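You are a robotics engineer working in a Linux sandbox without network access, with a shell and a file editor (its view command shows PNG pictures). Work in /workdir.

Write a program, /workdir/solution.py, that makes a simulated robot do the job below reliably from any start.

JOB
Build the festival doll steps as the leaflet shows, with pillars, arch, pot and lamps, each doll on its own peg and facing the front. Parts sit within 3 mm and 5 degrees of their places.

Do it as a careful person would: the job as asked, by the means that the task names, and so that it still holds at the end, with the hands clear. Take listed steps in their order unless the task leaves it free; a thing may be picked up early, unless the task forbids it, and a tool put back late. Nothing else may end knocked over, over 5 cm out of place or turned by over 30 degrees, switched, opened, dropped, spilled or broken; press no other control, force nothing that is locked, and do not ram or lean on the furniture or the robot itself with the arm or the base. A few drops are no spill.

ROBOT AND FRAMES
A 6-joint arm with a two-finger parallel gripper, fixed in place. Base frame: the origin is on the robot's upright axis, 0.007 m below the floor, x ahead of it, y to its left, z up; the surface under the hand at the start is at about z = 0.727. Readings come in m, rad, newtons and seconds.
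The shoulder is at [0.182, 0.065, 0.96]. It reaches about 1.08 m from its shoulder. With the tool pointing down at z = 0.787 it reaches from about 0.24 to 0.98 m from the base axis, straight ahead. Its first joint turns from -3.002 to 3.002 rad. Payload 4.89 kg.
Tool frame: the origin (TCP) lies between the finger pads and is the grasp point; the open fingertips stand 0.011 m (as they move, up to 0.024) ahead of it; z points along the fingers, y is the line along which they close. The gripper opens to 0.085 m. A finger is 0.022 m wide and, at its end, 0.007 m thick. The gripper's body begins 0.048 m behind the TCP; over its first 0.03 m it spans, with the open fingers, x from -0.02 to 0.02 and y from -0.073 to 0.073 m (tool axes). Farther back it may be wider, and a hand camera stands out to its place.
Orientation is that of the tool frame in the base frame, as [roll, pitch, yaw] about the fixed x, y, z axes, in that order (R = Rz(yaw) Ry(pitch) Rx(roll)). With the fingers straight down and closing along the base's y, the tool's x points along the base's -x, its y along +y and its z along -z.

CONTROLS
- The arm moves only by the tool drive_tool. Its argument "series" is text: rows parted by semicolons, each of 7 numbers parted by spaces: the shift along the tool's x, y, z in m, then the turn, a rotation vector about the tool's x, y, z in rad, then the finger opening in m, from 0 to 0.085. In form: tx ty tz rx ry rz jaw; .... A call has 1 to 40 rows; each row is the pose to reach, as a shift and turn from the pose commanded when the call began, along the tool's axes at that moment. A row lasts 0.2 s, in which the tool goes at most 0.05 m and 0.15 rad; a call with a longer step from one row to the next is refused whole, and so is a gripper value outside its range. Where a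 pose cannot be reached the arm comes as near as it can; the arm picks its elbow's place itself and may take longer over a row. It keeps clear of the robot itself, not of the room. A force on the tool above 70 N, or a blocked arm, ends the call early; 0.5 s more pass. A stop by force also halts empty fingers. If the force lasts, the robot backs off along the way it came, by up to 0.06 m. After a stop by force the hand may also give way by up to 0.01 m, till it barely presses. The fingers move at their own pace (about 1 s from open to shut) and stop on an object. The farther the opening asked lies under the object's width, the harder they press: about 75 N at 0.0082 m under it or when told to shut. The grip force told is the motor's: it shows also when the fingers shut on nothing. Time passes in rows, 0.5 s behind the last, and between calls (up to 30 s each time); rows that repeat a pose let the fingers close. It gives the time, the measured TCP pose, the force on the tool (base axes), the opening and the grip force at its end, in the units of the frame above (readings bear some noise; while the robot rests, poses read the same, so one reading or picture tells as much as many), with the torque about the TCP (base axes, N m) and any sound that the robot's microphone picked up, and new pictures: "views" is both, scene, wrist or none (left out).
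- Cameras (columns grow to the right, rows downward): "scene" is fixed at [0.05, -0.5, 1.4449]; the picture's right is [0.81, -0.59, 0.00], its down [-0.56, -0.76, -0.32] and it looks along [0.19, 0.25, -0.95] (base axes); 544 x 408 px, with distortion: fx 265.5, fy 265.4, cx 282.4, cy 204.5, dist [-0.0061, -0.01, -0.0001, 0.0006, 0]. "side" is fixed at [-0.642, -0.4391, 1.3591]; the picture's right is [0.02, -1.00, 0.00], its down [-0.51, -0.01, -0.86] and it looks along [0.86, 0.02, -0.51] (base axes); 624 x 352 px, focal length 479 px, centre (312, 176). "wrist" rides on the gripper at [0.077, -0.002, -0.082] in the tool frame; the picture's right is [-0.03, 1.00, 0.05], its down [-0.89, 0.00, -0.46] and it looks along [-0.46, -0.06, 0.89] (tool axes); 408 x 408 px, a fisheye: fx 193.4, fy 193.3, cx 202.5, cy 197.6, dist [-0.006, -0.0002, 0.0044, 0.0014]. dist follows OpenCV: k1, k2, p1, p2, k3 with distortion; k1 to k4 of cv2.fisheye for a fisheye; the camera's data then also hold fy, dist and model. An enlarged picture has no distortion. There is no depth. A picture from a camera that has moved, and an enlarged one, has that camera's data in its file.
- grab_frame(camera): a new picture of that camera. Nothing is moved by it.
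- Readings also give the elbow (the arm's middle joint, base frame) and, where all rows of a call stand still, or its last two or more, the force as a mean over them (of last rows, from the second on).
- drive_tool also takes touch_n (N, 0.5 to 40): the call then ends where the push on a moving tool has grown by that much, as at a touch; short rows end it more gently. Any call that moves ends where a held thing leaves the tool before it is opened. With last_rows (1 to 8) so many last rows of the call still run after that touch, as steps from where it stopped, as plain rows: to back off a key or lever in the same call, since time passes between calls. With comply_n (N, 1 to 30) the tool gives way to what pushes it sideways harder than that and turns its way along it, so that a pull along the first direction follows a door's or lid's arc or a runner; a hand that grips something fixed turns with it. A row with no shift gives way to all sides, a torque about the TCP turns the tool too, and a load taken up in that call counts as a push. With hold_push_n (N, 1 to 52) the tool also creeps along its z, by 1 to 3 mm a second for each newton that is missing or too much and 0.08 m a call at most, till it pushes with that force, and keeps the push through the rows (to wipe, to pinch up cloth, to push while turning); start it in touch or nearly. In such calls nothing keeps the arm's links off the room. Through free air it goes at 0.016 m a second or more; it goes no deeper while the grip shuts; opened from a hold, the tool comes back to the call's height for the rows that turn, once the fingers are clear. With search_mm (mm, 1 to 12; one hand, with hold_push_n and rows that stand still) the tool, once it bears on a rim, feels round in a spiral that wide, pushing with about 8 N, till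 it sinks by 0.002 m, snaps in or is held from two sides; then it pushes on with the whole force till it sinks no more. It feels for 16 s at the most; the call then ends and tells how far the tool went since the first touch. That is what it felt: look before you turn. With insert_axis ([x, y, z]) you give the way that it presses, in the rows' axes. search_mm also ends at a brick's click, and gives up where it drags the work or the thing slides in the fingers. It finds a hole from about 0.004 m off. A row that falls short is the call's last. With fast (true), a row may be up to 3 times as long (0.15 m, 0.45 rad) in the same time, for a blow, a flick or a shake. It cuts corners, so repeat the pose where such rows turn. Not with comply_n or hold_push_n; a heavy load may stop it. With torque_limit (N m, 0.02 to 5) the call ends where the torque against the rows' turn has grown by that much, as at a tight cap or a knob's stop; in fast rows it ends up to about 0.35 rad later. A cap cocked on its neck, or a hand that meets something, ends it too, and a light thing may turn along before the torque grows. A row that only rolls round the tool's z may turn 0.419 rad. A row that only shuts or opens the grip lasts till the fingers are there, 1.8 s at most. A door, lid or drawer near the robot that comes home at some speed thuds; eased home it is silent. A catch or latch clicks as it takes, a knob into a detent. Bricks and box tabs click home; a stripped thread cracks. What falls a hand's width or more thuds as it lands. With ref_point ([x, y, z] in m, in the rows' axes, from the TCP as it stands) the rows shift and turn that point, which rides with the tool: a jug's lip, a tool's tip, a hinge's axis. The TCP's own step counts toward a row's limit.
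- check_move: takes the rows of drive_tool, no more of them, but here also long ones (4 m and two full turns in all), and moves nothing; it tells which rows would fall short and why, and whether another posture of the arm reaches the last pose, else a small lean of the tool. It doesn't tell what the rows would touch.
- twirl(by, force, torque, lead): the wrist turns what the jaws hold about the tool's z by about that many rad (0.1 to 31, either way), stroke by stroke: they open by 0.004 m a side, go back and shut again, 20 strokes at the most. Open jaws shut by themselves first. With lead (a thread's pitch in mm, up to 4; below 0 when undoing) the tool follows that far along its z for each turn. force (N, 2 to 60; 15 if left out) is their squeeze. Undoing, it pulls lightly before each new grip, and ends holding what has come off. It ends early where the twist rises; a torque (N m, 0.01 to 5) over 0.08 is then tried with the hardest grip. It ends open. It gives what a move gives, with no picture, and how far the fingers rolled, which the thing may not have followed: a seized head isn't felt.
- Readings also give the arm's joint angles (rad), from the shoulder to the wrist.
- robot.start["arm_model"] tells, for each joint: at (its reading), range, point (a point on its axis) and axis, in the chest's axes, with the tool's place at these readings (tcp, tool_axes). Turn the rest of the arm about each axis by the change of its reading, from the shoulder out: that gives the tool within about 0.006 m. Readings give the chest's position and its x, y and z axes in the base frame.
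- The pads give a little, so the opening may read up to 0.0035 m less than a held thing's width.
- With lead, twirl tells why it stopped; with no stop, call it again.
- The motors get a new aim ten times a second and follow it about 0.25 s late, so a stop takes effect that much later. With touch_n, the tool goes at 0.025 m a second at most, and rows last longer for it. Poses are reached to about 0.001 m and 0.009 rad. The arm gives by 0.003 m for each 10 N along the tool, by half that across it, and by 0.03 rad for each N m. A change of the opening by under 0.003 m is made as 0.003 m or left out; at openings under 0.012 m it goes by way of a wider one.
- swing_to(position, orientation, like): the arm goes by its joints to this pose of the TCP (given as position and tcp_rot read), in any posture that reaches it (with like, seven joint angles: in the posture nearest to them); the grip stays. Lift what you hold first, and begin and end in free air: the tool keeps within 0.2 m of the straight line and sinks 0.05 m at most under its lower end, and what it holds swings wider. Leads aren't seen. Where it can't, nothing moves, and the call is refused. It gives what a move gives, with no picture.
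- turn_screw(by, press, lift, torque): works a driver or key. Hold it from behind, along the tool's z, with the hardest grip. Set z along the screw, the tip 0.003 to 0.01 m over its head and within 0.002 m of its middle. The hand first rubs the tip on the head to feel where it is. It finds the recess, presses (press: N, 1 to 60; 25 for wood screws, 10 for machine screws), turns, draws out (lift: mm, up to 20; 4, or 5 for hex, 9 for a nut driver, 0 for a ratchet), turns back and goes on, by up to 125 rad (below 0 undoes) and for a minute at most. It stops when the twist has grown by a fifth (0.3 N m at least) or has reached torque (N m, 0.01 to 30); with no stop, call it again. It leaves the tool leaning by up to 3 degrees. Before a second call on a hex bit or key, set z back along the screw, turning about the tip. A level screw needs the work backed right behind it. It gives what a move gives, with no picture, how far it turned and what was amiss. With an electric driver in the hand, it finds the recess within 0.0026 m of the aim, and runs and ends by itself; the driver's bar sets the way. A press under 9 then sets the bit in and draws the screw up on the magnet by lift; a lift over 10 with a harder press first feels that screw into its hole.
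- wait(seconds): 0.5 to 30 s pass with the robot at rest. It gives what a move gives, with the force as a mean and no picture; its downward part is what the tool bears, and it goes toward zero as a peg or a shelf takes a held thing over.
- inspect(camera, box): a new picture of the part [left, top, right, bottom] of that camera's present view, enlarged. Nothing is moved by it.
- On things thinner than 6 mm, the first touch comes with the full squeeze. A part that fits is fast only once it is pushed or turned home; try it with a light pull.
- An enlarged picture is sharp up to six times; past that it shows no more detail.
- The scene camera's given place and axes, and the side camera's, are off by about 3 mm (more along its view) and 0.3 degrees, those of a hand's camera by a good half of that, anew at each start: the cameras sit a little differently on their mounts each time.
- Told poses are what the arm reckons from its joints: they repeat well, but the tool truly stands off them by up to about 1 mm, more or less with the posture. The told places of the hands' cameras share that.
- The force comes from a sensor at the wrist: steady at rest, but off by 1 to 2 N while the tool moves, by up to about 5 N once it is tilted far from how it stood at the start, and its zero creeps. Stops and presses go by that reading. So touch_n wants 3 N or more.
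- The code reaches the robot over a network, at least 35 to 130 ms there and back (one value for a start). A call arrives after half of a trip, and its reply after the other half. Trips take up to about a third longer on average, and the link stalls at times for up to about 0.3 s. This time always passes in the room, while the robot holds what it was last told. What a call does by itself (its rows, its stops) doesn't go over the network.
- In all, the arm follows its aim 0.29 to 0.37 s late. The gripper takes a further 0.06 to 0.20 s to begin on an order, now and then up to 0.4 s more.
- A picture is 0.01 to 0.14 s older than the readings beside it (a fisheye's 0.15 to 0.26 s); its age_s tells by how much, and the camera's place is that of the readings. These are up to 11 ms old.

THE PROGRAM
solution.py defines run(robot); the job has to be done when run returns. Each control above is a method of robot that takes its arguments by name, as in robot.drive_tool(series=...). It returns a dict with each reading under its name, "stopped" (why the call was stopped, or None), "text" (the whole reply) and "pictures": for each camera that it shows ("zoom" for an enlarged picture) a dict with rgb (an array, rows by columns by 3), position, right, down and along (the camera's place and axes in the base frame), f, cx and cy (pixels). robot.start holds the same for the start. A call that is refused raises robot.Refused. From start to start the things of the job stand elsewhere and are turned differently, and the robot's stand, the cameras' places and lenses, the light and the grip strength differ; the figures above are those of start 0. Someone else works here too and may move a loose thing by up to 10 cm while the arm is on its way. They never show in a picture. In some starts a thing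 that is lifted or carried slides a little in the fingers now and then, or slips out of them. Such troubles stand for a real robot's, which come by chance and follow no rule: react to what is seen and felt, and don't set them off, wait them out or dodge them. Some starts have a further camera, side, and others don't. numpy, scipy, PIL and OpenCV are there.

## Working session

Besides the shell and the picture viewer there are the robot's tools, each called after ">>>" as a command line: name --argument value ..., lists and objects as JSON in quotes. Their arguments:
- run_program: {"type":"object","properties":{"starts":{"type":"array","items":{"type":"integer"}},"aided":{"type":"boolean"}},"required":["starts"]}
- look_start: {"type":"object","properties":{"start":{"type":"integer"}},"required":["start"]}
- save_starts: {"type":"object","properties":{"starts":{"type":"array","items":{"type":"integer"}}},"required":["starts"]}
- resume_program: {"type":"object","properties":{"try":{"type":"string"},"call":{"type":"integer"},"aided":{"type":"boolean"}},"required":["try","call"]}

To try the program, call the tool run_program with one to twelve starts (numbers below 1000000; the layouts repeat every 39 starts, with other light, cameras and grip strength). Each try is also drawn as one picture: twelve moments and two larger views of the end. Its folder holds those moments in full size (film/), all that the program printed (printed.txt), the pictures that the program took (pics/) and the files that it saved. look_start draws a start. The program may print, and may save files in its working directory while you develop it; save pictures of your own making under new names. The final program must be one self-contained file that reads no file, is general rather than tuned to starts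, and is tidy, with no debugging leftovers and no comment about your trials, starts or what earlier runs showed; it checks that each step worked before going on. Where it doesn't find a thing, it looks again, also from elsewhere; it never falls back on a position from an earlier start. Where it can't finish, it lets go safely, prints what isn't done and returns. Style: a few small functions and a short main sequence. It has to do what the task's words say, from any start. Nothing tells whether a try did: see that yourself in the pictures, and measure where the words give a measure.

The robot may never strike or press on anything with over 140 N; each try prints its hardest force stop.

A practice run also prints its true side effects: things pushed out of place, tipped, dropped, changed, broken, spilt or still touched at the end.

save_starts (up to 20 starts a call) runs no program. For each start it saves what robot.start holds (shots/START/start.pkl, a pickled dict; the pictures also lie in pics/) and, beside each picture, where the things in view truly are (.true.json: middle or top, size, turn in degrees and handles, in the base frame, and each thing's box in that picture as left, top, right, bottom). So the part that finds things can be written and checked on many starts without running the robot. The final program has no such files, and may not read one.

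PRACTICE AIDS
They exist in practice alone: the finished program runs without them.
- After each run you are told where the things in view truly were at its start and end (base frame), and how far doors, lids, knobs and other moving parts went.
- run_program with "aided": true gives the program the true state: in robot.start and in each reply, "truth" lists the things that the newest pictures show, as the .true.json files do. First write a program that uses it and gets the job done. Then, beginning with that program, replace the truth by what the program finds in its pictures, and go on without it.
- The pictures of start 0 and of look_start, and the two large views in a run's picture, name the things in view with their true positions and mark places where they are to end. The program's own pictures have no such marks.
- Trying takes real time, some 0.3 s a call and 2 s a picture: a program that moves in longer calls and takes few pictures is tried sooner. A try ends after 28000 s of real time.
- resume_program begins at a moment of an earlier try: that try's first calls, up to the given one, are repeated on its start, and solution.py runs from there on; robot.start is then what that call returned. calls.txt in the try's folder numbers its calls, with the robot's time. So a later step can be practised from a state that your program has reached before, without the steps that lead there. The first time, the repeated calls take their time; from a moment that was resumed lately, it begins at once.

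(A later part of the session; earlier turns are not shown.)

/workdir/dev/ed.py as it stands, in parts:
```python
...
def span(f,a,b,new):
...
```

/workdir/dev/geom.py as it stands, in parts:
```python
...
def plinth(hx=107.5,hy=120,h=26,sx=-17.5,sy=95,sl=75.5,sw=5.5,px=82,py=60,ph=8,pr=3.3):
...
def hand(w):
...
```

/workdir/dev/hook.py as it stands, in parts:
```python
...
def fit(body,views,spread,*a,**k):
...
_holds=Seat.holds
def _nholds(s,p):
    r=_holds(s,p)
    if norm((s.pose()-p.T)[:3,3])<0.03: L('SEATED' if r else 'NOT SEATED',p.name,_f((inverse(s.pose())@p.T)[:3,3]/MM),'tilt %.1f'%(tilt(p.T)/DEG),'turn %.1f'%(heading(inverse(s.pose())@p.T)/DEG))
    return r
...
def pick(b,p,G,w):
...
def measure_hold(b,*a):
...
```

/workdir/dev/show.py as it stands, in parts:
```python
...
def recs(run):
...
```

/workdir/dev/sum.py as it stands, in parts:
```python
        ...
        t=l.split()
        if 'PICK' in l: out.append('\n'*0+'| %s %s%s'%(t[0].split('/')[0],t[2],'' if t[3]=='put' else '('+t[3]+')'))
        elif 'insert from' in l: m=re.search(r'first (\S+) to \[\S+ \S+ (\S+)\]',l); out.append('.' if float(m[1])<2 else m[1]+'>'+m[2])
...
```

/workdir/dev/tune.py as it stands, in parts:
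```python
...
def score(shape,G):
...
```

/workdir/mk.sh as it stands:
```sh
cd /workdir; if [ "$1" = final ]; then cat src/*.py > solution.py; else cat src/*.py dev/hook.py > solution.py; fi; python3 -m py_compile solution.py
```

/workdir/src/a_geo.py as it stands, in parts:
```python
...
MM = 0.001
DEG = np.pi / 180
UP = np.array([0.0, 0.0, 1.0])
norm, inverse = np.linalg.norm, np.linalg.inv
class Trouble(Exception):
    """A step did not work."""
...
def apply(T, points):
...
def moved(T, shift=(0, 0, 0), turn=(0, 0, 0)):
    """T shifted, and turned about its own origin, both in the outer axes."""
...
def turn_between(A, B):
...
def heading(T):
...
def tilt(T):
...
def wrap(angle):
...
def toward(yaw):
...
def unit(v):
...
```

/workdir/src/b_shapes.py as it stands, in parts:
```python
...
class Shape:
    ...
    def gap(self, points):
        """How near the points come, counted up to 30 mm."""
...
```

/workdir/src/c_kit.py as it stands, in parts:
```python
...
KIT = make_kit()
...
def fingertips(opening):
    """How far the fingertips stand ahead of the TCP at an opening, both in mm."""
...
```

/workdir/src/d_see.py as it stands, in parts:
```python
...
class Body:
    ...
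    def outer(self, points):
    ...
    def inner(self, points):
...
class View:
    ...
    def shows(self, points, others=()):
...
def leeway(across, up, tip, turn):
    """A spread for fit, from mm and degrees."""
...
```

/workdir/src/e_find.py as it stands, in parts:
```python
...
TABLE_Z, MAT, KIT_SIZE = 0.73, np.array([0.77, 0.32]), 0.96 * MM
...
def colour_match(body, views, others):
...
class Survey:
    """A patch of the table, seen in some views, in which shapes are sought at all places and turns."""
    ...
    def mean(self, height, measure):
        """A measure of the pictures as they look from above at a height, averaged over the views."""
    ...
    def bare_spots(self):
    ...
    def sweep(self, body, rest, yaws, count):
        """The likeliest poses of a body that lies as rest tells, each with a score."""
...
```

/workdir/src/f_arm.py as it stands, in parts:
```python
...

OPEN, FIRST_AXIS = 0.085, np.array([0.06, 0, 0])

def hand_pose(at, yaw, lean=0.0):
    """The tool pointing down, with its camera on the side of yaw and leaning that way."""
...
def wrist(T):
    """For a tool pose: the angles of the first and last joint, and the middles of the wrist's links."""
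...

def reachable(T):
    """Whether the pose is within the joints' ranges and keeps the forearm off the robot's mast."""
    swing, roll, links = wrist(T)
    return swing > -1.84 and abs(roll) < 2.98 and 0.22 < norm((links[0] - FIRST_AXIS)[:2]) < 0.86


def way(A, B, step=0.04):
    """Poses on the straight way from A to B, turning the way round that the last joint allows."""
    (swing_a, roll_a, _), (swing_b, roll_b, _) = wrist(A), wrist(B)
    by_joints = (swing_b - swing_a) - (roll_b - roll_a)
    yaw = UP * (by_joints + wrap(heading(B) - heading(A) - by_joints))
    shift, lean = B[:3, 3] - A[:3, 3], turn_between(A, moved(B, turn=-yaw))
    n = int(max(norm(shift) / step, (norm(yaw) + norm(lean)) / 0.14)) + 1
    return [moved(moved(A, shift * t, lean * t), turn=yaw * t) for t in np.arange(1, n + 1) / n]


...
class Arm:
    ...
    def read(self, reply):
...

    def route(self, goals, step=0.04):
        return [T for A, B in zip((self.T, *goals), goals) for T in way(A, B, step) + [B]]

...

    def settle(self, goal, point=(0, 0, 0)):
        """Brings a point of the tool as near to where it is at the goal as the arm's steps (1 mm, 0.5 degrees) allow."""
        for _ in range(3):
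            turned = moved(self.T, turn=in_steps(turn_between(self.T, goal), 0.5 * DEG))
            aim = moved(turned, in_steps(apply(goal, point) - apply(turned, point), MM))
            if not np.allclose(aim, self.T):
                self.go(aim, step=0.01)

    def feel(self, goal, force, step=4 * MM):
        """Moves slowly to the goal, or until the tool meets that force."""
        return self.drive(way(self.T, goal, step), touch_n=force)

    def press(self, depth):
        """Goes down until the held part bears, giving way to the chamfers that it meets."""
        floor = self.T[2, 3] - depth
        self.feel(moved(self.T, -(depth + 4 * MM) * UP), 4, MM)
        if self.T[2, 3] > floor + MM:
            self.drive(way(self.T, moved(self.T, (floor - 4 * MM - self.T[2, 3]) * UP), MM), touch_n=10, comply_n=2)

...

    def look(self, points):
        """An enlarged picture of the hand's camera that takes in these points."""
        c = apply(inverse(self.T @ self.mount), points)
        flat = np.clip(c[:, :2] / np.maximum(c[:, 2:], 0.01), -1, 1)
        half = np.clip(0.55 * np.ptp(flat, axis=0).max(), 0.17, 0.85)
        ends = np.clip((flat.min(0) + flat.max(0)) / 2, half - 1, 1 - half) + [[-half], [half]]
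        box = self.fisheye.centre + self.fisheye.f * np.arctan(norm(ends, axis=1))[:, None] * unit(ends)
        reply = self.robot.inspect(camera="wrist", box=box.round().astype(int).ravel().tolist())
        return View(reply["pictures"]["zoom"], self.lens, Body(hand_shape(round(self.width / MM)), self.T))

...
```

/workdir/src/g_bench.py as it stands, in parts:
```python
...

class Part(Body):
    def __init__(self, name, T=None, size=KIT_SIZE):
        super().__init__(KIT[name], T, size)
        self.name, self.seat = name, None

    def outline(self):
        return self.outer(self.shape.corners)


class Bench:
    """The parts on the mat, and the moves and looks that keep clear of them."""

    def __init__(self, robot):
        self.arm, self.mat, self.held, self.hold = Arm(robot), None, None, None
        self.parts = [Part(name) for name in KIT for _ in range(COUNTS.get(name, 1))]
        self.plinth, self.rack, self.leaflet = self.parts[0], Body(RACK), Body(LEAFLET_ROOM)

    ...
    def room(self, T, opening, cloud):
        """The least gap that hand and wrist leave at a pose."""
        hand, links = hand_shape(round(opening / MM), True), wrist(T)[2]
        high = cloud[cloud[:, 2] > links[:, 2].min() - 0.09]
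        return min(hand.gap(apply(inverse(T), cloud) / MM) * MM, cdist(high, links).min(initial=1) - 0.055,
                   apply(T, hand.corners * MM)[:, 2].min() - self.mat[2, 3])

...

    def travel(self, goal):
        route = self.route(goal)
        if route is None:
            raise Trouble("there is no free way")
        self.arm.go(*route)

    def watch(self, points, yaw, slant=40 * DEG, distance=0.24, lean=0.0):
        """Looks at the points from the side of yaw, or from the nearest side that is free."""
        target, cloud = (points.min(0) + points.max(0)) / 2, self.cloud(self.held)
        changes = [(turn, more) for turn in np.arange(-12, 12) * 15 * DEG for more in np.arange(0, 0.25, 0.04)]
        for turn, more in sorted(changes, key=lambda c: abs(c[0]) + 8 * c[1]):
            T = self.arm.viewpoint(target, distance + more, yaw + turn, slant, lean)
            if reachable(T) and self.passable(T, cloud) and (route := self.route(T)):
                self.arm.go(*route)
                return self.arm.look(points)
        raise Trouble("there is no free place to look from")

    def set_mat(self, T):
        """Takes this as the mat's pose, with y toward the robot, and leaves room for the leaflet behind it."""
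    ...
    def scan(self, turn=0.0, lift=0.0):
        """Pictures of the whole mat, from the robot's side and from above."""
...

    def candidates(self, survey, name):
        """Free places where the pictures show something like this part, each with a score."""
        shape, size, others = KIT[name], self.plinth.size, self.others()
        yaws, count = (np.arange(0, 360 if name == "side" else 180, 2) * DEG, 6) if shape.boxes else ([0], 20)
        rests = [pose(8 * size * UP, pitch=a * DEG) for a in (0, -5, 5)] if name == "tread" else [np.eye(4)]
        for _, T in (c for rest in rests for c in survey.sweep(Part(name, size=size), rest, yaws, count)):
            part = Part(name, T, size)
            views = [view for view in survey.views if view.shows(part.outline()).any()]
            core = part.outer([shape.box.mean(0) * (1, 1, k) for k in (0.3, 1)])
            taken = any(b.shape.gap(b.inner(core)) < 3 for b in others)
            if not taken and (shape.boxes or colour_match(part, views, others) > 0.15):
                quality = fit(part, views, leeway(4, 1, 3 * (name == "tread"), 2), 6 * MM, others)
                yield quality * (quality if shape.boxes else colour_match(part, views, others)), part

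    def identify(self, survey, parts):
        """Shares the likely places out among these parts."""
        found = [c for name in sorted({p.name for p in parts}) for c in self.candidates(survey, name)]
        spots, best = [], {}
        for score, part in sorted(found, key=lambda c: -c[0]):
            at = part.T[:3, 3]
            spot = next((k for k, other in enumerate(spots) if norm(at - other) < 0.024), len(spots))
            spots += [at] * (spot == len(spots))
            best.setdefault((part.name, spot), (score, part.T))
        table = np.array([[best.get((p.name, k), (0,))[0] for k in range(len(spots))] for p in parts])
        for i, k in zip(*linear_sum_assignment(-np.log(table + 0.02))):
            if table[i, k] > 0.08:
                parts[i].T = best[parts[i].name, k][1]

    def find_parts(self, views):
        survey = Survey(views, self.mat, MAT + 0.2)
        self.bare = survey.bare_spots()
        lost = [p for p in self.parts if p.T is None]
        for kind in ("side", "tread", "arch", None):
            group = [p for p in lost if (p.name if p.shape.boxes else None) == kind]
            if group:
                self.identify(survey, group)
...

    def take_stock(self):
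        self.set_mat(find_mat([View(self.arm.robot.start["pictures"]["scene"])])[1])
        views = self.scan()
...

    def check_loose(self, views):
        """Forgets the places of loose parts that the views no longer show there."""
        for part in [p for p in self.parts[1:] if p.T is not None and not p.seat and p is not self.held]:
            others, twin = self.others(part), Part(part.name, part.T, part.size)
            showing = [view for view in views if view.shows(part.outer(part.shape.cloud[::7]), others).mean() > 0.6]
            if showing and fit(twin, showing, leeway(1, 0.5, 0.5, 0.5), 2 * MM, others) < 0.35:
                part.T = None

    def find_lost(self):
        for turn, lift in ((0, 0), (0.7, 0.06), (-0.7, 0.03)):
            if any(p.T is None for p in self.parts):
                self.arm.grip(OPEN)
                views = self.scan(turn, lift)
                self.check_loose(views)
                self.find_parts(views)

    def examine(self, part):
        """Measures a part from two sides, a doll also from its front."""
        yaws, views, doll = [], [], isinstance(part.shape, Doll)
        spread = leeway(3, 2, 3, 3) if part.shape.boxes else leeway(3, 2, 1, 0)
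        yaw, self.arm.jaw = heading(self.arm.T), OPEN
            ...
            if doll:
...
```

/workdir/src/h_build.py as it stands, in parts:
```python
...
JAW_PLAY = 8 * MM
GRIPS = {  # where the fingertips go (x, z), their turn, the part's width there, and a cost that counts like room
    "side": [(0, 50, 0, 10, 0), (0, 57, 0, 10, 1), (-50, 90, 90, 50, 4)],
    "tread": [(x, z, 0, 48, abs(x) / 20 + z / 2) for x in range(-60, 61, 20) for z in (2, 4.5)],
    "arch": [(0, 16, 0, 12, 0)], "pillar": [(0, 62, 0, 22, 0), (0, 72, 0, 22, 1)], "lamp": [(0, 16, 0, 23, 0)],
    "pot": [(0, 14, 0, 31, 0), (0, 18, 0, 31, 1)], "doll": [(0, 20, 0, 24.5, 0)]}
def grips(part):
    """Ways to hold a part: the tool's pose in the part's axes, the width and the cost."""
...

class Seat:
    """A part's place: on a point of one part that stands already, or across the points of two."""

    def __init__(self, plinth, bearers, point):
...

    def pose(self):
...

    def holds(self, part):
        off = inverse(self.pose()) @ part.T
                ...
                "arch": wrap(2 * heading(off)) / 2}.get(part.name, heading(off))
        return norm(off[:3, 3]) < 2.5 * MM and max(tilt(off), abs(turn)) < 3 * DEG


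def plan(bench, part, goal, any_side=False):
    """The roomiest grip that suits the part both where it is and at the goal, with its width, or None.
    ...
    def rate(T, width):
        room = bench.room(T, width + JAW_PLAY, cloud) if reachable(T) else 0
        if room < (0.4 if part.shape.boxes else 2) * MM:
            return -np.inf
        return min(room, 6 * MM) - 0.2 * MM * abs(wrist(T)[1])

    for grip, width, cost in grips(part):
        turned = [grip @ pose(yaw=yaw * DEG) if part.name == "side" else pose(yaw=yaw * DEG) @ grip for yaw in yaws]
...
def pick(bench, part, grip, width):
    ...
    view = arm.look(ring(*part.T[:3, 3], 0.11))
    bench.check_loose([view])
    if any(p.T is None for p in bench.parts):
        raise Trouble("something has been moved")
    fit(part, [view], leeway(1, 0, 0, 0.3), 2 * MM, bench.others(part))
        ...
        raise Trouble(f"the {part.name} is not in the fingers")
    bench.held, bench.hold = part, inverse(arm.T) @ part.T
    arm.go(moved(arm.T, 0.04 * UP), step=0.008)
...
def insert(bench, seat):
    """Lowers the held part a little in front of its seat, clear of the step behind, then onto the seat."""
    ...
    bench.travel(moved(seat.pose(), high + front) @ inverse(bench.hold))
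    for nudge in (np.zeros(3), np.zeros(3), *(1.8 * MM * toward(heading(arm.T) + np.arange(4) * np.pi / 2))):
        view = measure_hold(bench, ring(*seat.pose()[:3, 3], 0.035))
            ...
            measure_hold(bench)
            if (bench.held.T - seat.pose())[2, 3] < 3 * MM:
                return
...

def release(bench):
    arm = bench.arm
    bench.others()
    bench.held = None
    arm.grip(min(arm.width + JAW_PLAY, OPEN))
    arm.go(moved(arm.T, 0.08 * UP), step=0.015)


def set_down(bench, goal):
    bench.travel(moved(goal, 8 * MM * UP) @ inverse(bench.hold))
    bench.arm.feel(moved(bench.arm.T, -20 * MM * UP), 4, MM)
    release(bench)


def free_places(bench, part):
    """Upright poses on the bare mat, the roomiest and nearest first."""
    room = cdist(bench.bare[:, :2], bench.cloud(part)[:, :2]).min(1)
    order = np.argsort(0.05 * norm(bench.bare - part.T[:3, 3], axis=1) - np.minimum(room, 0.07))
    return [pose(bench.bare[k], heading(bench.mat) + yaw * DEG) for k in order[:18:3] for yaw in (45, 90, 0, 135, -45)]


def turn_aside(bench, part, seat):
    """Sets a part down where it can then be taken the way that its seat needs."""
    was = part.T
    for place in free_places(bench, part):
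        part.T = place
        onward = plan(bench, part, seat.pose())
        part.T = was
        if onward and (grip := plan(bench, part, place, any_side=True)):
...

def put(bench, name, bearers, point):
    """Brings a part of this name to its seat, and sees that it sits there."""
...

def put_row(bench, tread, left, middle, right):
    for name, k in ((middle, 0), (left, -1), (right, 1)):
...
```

```bash
cd /workdir && sh mk.sh && sed -n 1,36p runs/022_start58/log.txt | cut -c1-140; python3 -m dev.show 022_start58 24n 25n 26r 29n
```

```text
43/60   fit calibrate plinth [14, 15, 16] q0.88 [0.6 1.4 0.7][0.0 0.0 0.0]
43/60   fit calibrate plinth [14, 15, 16] q0.88 [0.0 -0.0 -0.0][0.0 0.0 -0.0]
46/94   fit examine side [17] q0.89 [-0.2 -0.4 -0.6][-0.4 -0.3 -0.1]
49/97   fit examine side [17, 18] q0.88 [-0.3 0.2 0.7][0.4 0.4 0.1]
51/97 PICK side put yaw 90 lean -0 [-49 0 110] room 29.3
54/104   fit pick side [19] q0.71 [-0.0 0.2 0.0][-0.0 -0.0 -0.0]
58/115   width 49.8
61/122   hold side [20] q0 0.86 qz 0.84 qf 0.86 final q0.86 [0.3 0.1 -0.0] [-0.4 0.1 -0.1]
61/122   fit insert plinth [20] q0.80 [0.1 -0.3 0.0][0.0 0.0 0.1]
65/133   insert from [0.2 0.4 15.5][0.0 -0.3 0.2] first 0.2 to [-0.3 0.4 0.2] F [-0.3 0.1 0.7]
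66/133   hold side [21] q0 0.83 qz 0.83 qf 0.83 final q0.83 [-0.3 0.2 -0.0] [0.1 -0.1 0.0]
71/140   fit examine side [22] q0.84 [-0.1 0.2 -1.0][0.2 0.1 0.0]
74/144   fit examine side [22, 23] q0.85 [-0.1 -0.0 0.5][-0.3 0.1 0.1]
74/144 SEATED side [-0.3 0.3 -0.3] tilt 0.1 turn 0.3
77/146   fit examine side [24] q0.74 [1.9 2.0 -2.9][0.6 -0.4 -0.5]
80/150   fit examine side [24, 25] q0.73 [-2.2 -2.2 2.9][-0.7 0.4 0.8]
82/150 PICK side put yaw 180 lean 0 [0 0 74] room 30.0
85/153   fit pick side [26] q0.86 [0.6 0.1 0.0][-0.0 -0.0 -0.1]
89/166   width 10.2
93/175   hold side [27] q0 0.79 qz 0.75 qf 0.83 final q0.79 [0.7 -1.5 -0.0] [0.3 0.2 0.2]
93/175   fit insert plinth [27] q0.92 [0.3 0.2 0.0][0.0 0.0 -0.0]
98/184   insert from [-0.1 0.2 15.3][-0.1 0.1 0.1] first 11.8 to [-0.8 0.2 11.8] F [0.4 -0.2 0.9]
99/184   hold side [28] q0 0.86 qz 0.87 qf 0.88 final q0.86 [-0.3 0.0 0.0] [0.1 -0.2 -0.5]
101/187   hold side [29] q0 0.86 qz 0.88 qf 0.94 final q0.86 [0.3 -0.0 -0.0] [0.1 0.1 -0.1]
101/187   fit insert plinth [29] q0.91 [-0.1 0.4 0.0][0.0 0.0 0.0]
105/195   insert from [-0.1 0.5 15.8][-0.3 -0.1 0.2] first 11.8 to [-0.5 0.9 11.8] F [-0.3 0.0 1.7]
106/195   hold side [30] q0 0.88 qz 0.90 qf 0.90 final q0.88 [0.1 -0.8 -0.0] [0.5 -0.1 -0.6]
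108/198   hold side [31] q0 0.81 qz 0.88 qf 0.88 final q0.88 [0.2 0.2 -0.6] [-0.1 0.2 0.1]
108/198   fit insert plinth [31] q0.84 [-0.0 0.8 0.0][0.0 0.0 -0.2]
112/206   insert from [-2.1 0.6 15.7][0.1 -0.1 -0.3] first 12.5 to [-1.9 0.4 12.3] F [-0.5 -0.5 1.1]
113/206   hold side [32] q0 0.77 qz 0.84 qf 0.90 final q0.84 [0.3 1.4 1.7] [-1.1 0.2 1.2]
115/209   hold side [33] q0 0.90 qz 0.94 qf 0.87 final q0.90 [-0.8 0.9 0.0] [-0.2 -0.2 -0.1]
115/209   fit insert plinth [33] q0.91 [0.2 -1.1 0.0][0.0 0.0 0.2]
121/220   insert from [-0.5 -1.7 15.9][-0.1 -0.3 -0.1] first 10.5 to [0.2 -1.0 9.2] F [-0.3 0.8 -0.2]
122/220   hold side [34] q0 0.88 qz 0.90 qf 0.92 final q0.88 [0.7 0.5 -0.0] [-0.1 0.6 -0.2]
124/223   hold side [35] q0 0.89 qz 0.93 qf 0.93 final q0.89 [-0.1 0.1 0.0] [0.0 -0.1 -0.1]
```

View /workdir/v/a.png

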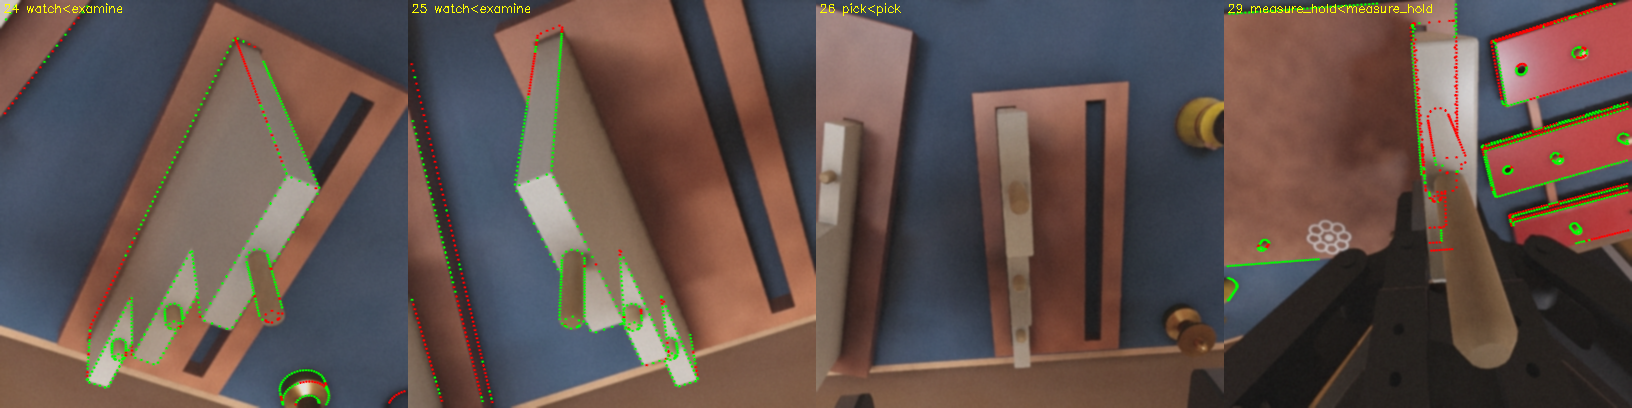

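```bash
cd /workdir && cp -r src src_022 && cat > /tmp/e1.py <<'E'
from dev.ed import *
# ---- arm
sub('f_arm','OPEN, FIRST_AXIS = 0.085, np.array([0.06, 0, 0])','OPEN, FIRST_AXIS = 0.085, np.array([0.06, 0, 0.96])')
span('f_arm','def reachable','def way','''def elbow(T):
    """Where the upper arm ends at a tool pose, as seen from above."""
    swing, _, links = wrist(T)
    out, high = (links[-1] - FIRST_AXIS) @ np.transpose([toward(swing), UP])
    far = np.hypot(out, high)
    rise = np.arctan2(high, out) + np.arccos(min((0.425 ** 2 - 0.392 ** 2 + far ** 2) / (0.85 * far), 1))
    return FIRST_AXIS + 0.425 * np.cos(rise) * toward(swing) + 0.134 * toward(swing + np.pi / 2)


def reachable(T):
    """Whether the pose points downward, is within the joints' ranges and keeps the forearm off the robot's mast."""
    swing, roll, links = wrist(T)
    return T[2, 2] < -0.5 and swing > -1.84 and abs(roll) < 2.98 and 0.22 < norm((links[0] - FIRST_AXIS)[:2]) < 0.86


''')
span('f_arm','    def route(','    def settle','''    def rows(self, goals, step=0.048):
        return [T for A, B in zip((self.T, *goals), goals) for T in way(A, B, step)]

    def can_go(self, *goals):
        poses = self.rows(goals)
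        series = self.series(self.T, poses[::-(len(poses) // 40 + 1)][::-1])
        return "would fall short" not in self.robot.check_move(series=series)

    def drive(self, poses, **options):
        """Runs through the poses; returns why the arm stopped short, if it did."""
        origin = self.T
        while poses:
            turns = np.cumsum([norm(turn_between(A, B)) for A, B in zip([origin, *poses], poses[:40])])
            n = int((turns < 3).sum())
            stopped = self.read(self.robot.drive_tool(series=self.series(origin, poses[:n]), **options))
            if stopped and "left the tool" in stopped:
                raise Trouble("the part slipped out of the fingers")
            if stopped:
                return stopped
            origin, poses = poses[n - 1], poses[n:]
        return None

    def go(self, *goals, step=0.048):
        """Goes straight from goal to goal through free air."""
        stopped = self.drive(self.rows(goals, step) + [goals[-1]] * 2)
        if stopped:
            raise Trouble(f"the arm stopped: {stopped}")
        if norm(self.force) > 15:
            raise Trouble("the hand met something")
        if norm((goals[-1] - self.T)[:3, 3]) > 0.01 or norm(turn_between(self.T, goals[-1])) > 0.05:
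            raise Trouble("the arm fell short of its goal")

''')
sub('f_arm','def way(A, B, step=0.04)','def way(A, B, step)')
span('f_arm','        if self.T[2, 3] > floor + MM:','    def look','''        for _ in range(3):
            z = self.T[2, 3]
            if z > floor + MM:
                self.drive(way(self.T, moved(self.T, (floor - 4 * MM - z) * UP), 0.5 * MM), touch_n=15, comply_n=1)
            if self.T[2, 3] > z - 0.7 * MM:
                return

    def grip(self, opening):
        self.jaw = opening
        self.drive([self.T] * 3)

''')
# ---- bench
sub('g_bench','''class Part(Body):''','''ELBOW_ROOM = 0.58  # how far from the mat's middle the elbow may stand out into the unseen room behind the robot


class Part(Body):''')
sub('g_bench','''        return self.outer(self.shape.corners)
''','''        return self.outer(self.shape.corners)

    def fallen(self):
        return tilt(self.T) > 25 * DEG
''')
sub('g_bench','self.arm, self.mat, self.held, self.hold = Arm(robot), None, None, None','self.arm = Arm(robot)\n        self.mat = self.bare = self.held = self.hold = self.taken_from = None')
span('g_bench','                   apply(T, hand.corners','    def travel','''                   min(apply(T, hand.corners * MM)[:, 2].min(), links[:, 2].min() - 0.065) - self.mat[2, 3])

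    def elbow_room(self, T):
        return ELBOW_ROOM - apply(inverse(self.mat), elbow(T))[1]

    def passable(self, T, cloud):
        if self.held and self.held.shape.gap(apply(inverse(T @ self.hold), cloud) / self.held.size) < 29:
            return False
        openings = [self.arm.width] + [OPEN] * (not self.held and self.arm.width < OPEN - MM)
        return all(self.room(T, opening, cloud) > 15 * MM for opening in openings)

    def lifted(self, T, cloud):
        """The lowest pose at or over T where the hand, with what it holds, is well clear of everything."""
        while not self.passable(T, cloud):
            T = moved(T, 0.015 * UP)
        return T

    def route(self, goal):
        """A low, free way to the goal, bowed away from the robot if need be; None if the arm can't go there."""
        start, cloud = self.arm.T, self.cloud(self.held)
        floor = np.median([start[2, 3], goal[2, 3], self.mat[2, 3] + 0.15])
        A, B = (moved(T, (floor - T[2, 3]) * UP) for T in (start, goal))
        line = [A, *way(A, B, 0.035)]
        middle = line[len(line) // 2]
        for bow in (0, 0.06, 0.12, 0.2):
            bend = moved(middle, bow * unit((middle[:3, 3] - FIRST_AXIS) * (1, 1, 0)))
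            line = [start, *way(A, bend, 0.036), *way(bend, B, 0.036)[:-1], goal]
            heights, k = np.array([self.lifted(T, cloud)[2, 3] for T in line]), np.arange(len(line))
            heights = (heights - 0.03 * np.maximum(abs(k - k[:, None]) - 1, 0)).max(1)
            line = [moved(T, (z - T[2, 3]) * UP) for T, z in zip(line, heights)]
            poses = [line[0], *line, line[-1], goal]
            if min(map(self.elbow_room, poses)) > min(self.elbow_room(start) - 0.01, 0) and self.arm.can_go(*poses):
                return poses
        return None

''')
sub('g_bench','if reachable(T) and self.passable(T, cloud) and','if reachable(T) and self.elbow_room(T) > 0.01 and self.passable(T, cloud) and')
span('g_bench','    def candidates','    def identify','''    def rests(self, name, fallen):
        """The ways in which a part may rest, each with the turns to try: on the mat, or after a fall on anything."""
        shape, size, floors = KIT[name], self.plinth.size, [0.0]
        yaws = np.arange(0, 360 if name == "side" else 180, 2) if shape.boxes else np.zeros(1)
        rests = [(pose(8 * size * UP, pitch=a * DEG), yaws) for a in (0, -5, 5)] if name == "tread" else [(pose(), yaws)]
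        if fallen:
            floors += [p.outer(p.shape.boxes[0][1])[2] - self.mat[2, 3] for p in self.parts
                       if p is self.plinth or (p.name == "tread" and p.seat)]
            for roll in {"side": (-90, 90), "tread": (0,)}.get(name, (92,)):
                lying = pose(shape.box[1, 1] * size * bool(roll) * 0.9 * UP, roll=roll * DEG)
                rests.append((lying, np.arange(0, 360, 3 if shape.boxes else 8)))
        return [(moved(rest, z * UP), yaws * DEG) for rest, yaws in rests for z in floors]

    def candidates(self, survey, name, fallen):
        """Free places where the pictures show something like this part, each with a score."""
        shape, size, others = KIT[name], self.plinth.size, self.others()
        for rest, yaws in self.rests(name, fallen):
            for _, T in survey.sweep(Part(name, size=size), rest, yaws, 6 if shape.boxes else 20):
                part = Part(name, T, size)
                views = [view for view in survey.views if view.shows(part.outline()).any()]
                core = part.outer([shape.box.mean(0) * (1, 1, k) for k in (0.3, 1)])
                taken = any(b.shape.gap(b.inner(core)) < 3 for b in others)
                if views and not taken and (shape.boxes or colour_match(part, views, others) > 0.15):
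                    spread = leeway(4, 4, 8, 8) if part.fallen() else leeway(4, 1, 3 * (name == "tread"), 2)
                    quality = fit(part, views, spread, 6 * MM, others)
                    yield quality * (quality if shape.boxes else colour_match(part, views, others)), part

''')
sub('g_bench','def identify(self, survey, parts):','def identify(self, survey, parts, fallen):')
sub('g_bench','self.candidates(survey, name)]','self.candidates(survey, name, fallen)]')
sub('g_bench','at = part.T[:3, 3]\n            spot','at = part.outer(part.shape.box.mean(0))[:2]\n            spot')
span('g_bench','    def find_parts','    def take_stock','''    def find_parts(self, views, fallen=False):
        survey = Survey(views, self.mat, MAT + 0.2 + 0.2 * fallen)
        self.bare = survey.bare_spots()
        lost = [p for p in self.parts if p.T is None]
        for kind in ("side", "tread", "arch", None):
            group = [p for p in lost if (p.name if p.shape.boxes else None) == kind]
            if group:
                self.identify(survey, group, fallen)
            if kind == "side" and sum(p.T is not None for p in group) == 2:
                self.rack.T = moved(group[0].T, (group[1].T - group[0].T)[:3, 3] / 2)

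''')
span('g_bench','    def check_loose','    def examine','''    def check_loose(self, views):
        """Forgets the places of loose parts that the views no longer show there; tells whether all were there."""
        loose = [p for p in self.parts[1:] if p.T is not None and not p.seat and p is not self.held]
        for part in loose:
            others, twin = self.others(part), Part(part.name, part.T, part.size)
            showing = [view for view in views if view.shows(part.outer(part.shape.cloud[::7]), others).mean() > 0.6]
            if showing and fit(twin, showing, leeway(1, 0.5, 0.5, 0.5), 2 * MM, others) < 0.35:
                part.T = None
        return all(p.T is not None for p in loose)

    def find_lost(self):
        for turn, lift in ((0, 0), (0.7, 0.06), (-0.7, 0.03)):
            if any(p.T is None for p in self.parts):
                self.arm.grip(OPEN)
                views = self.scan(turn, lift)
                self.check_loose(views)
                self.find_parts(views, fallen=True)

''')
sub('g_bench','spread = leeway(3, 2, 3, 3) if part.shape.boxes else leeway(3, 2, 1, 0)','spread = leeway(3, 2, 3 if part.shape.boxes or part.fallen() else 1, 3)')
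# ---- build
sub('h_build','"side": [(0, 50, 0, 10, 0), (0, 57, 0, 10, 1), (-50, 90, 90, 50, 4)],','"side": [(-50, 90, 90, 50, 0)],')
sub('h_build','''

class Seat:''','''

def raising_grips(part):
    """Steep grips, as for grips, by which a fallen part can be stood up."""
    x, z, turn, width, _ = GRIPS["doll" if isinstance(part.shape, Doll) else part.name][0]
    middle = np.array([x, 0, {"side": 104, "pillar": 79, "lamp": 28}.get(part.name, z + 6)]) * part.size
    for lean in (-55, -45, -35, 35, 45, 55):
        for past in (9, 6, 3, 0) if not part.shape.boxes else (0, -3, -5, -7):
            to_tcp = pose((past - fingertips(width * part.size / MM)) * MM * UP)
            yield hand_pose(middle, turn * DEG, lean * DEG) @ to_tcp, width * part.size, -past * MM


class Seat:''')
sub('h_build','''        room = bench.room(T, width + JAW_PLAY, cloud) if reachable(T) else 0
''','''        if abs(T[2, 1]) > 0.6 or not reachable(T):
            return -np.inf
        room = min(bench.room(T, width + JAW_PLAY, cloud), bench.elbow_room(moved(T, 0.09 * UP)))
''')
sub('h_build','- 0.2 * MM * abs(wrist(T)[1])','- 0.2 * MM * abs(wrist(T)[1]) - 20 * MM * abs(T[2, 1])')
sub('h_build','    for grip, width, cost in grips(part):','    for grip, width, cost in raising_grips(part) if part.fallen() and (any_side or not doll) else grips(part):')
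sub('h_build','''    bench.check_loose([view])
    if any(p.T is None for p in bench.parts):
''','''    if not bench.check_loose([view]):
''')
sub('h_build','bench.held, bench.hold = part, inverse(arm.T) @ part.T','bench.held, bench.hold, bench.taken_from = part, inverse(arm.T) @ part.T, part.T')
sub('h_build','*(1.8 * MM * toward(heading(arm.T) + np.arange(4) * np.pi / 2))):','*(1.5 * MM * toward(heading(arm.T) + np.arange(8) * 135 * DEG))):')
sub('h_build','if (bench.held.T - seat.pose())[2, 3] < 3 * MM:','if (bench.held.T - seat.pose())[2, 3] < np.clip(seat.depth / 2 - MM, 3 * MM, 5 * MM):')
span('h_build','def release','def free_places','''def release(bench):
    arm, cloud = bench.arm, bench.cloud()
    bench.held = None
    arm.grip(min(arm.width + JAW_PLAY, OPEN) if arm.jaw == 0 else arm.jaw)
    arm.go(bench.lifted(arm.T, cloud), step=0.015)


def set_down(bench, goal):
    bench.travel(moved(goal, 0.03 * UP) @ inverse(bench.hold))
    measure_hold(bench)
    bench.arm.go(moved(goal, 0.012 * UP) @ inverse(bench.hold), step=0.008)
    bench.arm.feel(moved(bench.arm.T, -0.022 * UP), 4, MM)
    release(bench)


def let_go(bench):
    """Frees the hand after a mishap; a part that it still holds goes back to where it was taken."""
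    for _ in range(2):
        bench.arm.grip(bench.arm.jaw)
        if bench.held and bench.arm.width > 4 * MM:
            try:
                set_down(bench, bench.taken_from)
            except Trouble as trouble:
                print("While putting a part back:", trouble)
    release(bench)


''')
span('h_build','def put(','def put_row','''def bring(bench, part, seat, slack=3 * DEG):
    """Brings a part to its seat, until it is seen to sit there."""
    part.seat = None
    for _ in range(10):
        try:
            if part.T is None:
                bench.find_lost()
            if part.T is None:
                break
            bench.examine(part)
            if seat.holds(part, slack):
                part.seat = seat
                return part
            if grip := plan(bench, part, seat.pose()):
                pick(bench, part, *grip)
                insert(bench, seat)
                release(bench)
            else:
                turn_aside(bench, part, seat)
        except (Trouble, bench.arm.robot.Refused) as trouble:
            print("Trying again:", trouble)
            let_go(bench)
            if part.T is not None:
                bench.find_lost()
    raise Trouble(f"the {part.name} could not be set in its place")


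def put(bench, name, bearers, point):
    part = min((p for p in bench.parts if p.name == name and not p.seat), key=lambda p: p.T is None)
    return bring(bench, part, Seat(bench.plinth, bearers, point))


''')
sub('h_build','def holds(self, part):','def holds(self, part, slack):')
sub('h_build','max(tilt(off), abs(turn)) < 3 * DEG','max(tilt(off), abs(turn)) < slack')
sub('dev/hook.py','def _nholds(s,p):\n    r=_holds(s,p)','def _nholds(s,p,*a):\n    r=_holds(s,p,*a)')
sub('dev/sum.py',"t[3]=='put'","t[3]=='bring'")
E
./py /tmp/e1.py && sh mk.sh && cat > dev/t10.py <<'E'
# offline: replay routes between the recorded view poses, and the scan, under the elbow rule
from dev.show import *
class Rb:
    def check_move(s,series): return {}
def mk(n):
    r=Rb(); r.start=pickle.load(open(f'shots/{n%39}/start.pkl','rb')); return Bench(r)
def state(b,r):
    b.set_mat(r['mat']); b.rack.T=r['rack']; b.arm.T=r['T']; b.arm.width=r['w']; b.hold=r['hold']; b.held=None if r['held'] is None else b.parts[r['held']]; b.arm.lens[:]=r['lens']
    for p,(n,T,s) in zip(b.parts,r['parts']): p.T=T; p.size=r['size']; p.seat=s
if __name__=='__main__':
  L=pickle.load(open('dev/layouts.pkl','rb'))
  for n,(M,tr) in L.items():
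    b=mk(n); b.set_mat(M); out=[]
    def go(*g,**k): b.arm.T=g[-1]
    def look(p):
        d=wrap(heading(b.arm.T)-heading(M)-np.pi/2)/DEG; e=(b.arm.T@b.arm.mount)[:3,3]; m=norm(e-p.mean(0))
        if abs(d)>1 or m>.4: out.append('%d/%.2f'%(round(d),m))
    b.arm.go=go; b.arm.look=look
    try: b.scan()
    except Trouble as t: out.append(str(t))
    if out: print(n,*out,end=' | ')
  for s in (41,75,67):
    R=recs(f'022_start{s}'); b=mk(s); t=time.time(); bad=[]; rows=0
    for n in range(17,max(R)):
        if R[n+1]['by'].startswith('measure') and R[n]['by'].startswith('measure'): continue
        state(b,R[n+1]); b.arm.T=R[n]['T']
        if b.elbow_room(R[n+1]['T'])<0.01 or b.elbow_room(R[n]['T'])<0.01: bad.append('(%d)'%n); continue
        r=b.route(R[n+1]['T'])
        if r is None: bad.append((n,R[n+1]['by']))
        else: rows+=len(b.arm.rows(r))
    print('\n',s,bad,'%.0f s'%(time.time()-t),rows)
E
./py dev/t10.py
```

```text
0 -60/0.38 -15/0.38 -30/0.38 | 1 -45/0.38 30/0.38 | 2 -60/0.38 -30/0.38 15/0.38 -15/0.38 | 3 -45/0.38 30/0.38 | 4 -45/0.38 | 5 -30/0.38 | 6 -45/0.38 30/0.38 | 7 -45/0.38 | 8 15/0.38 -30/0.38 | 9 -45/0.38 | 10 -45/0.38 15/0.38 -15/0.38 | 11 -30/0.38 | 12 30/0.38 | 13 -30/0.38 | 14 -45/0.38 15/0.38 -15/0.38 | 15 -45/0.38 | 16 15/0.38 -45/0.38 | 17 -30/0.38 -45/0.38 | 18 -30/0.38 30/0.38 | 19 -60/0.38 -15/0.38 30/0.38 | 20 -45/0.38 15/0.38 -30/0.38 | 21 30/0.38 -15/0.38 | 22 -30/0.38 -45/0.38 | 23 30/0.38 | 24 -45/0.38 -15/0.38 15/0.38 -15/0.38 | 25 -45/0.38 15/0.38 -30/0.38 | 26 -30/0.38 | 27 -45/0.38 -45/0.38 | 28 -60/0.38 -15/0.38 30/0.38 -15/0.38 | 29 -15/0.38 -30/0.38 | 30 -30/0.38 | 31 30/0.38 -15/0.38 | 32 -30/0.38 | 33 -30/0.38 | 34 -30/0.38 -30/0.38 | 35 30/0.38 -15/0.38 | 36 -45/0.38 -30/0.38 | 37 15/0.38 -45/0.38 | 38 30/0.38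 | 
 41 ['(73)', '(74)', '(79)', '(80)', '(81)'] 5 s 1249

 75 ['(60)', '(61)'] 2 s 571

 67 ['(76)', '(77)', '(82)', '(83)', '(84)'] 5 s 1324
```

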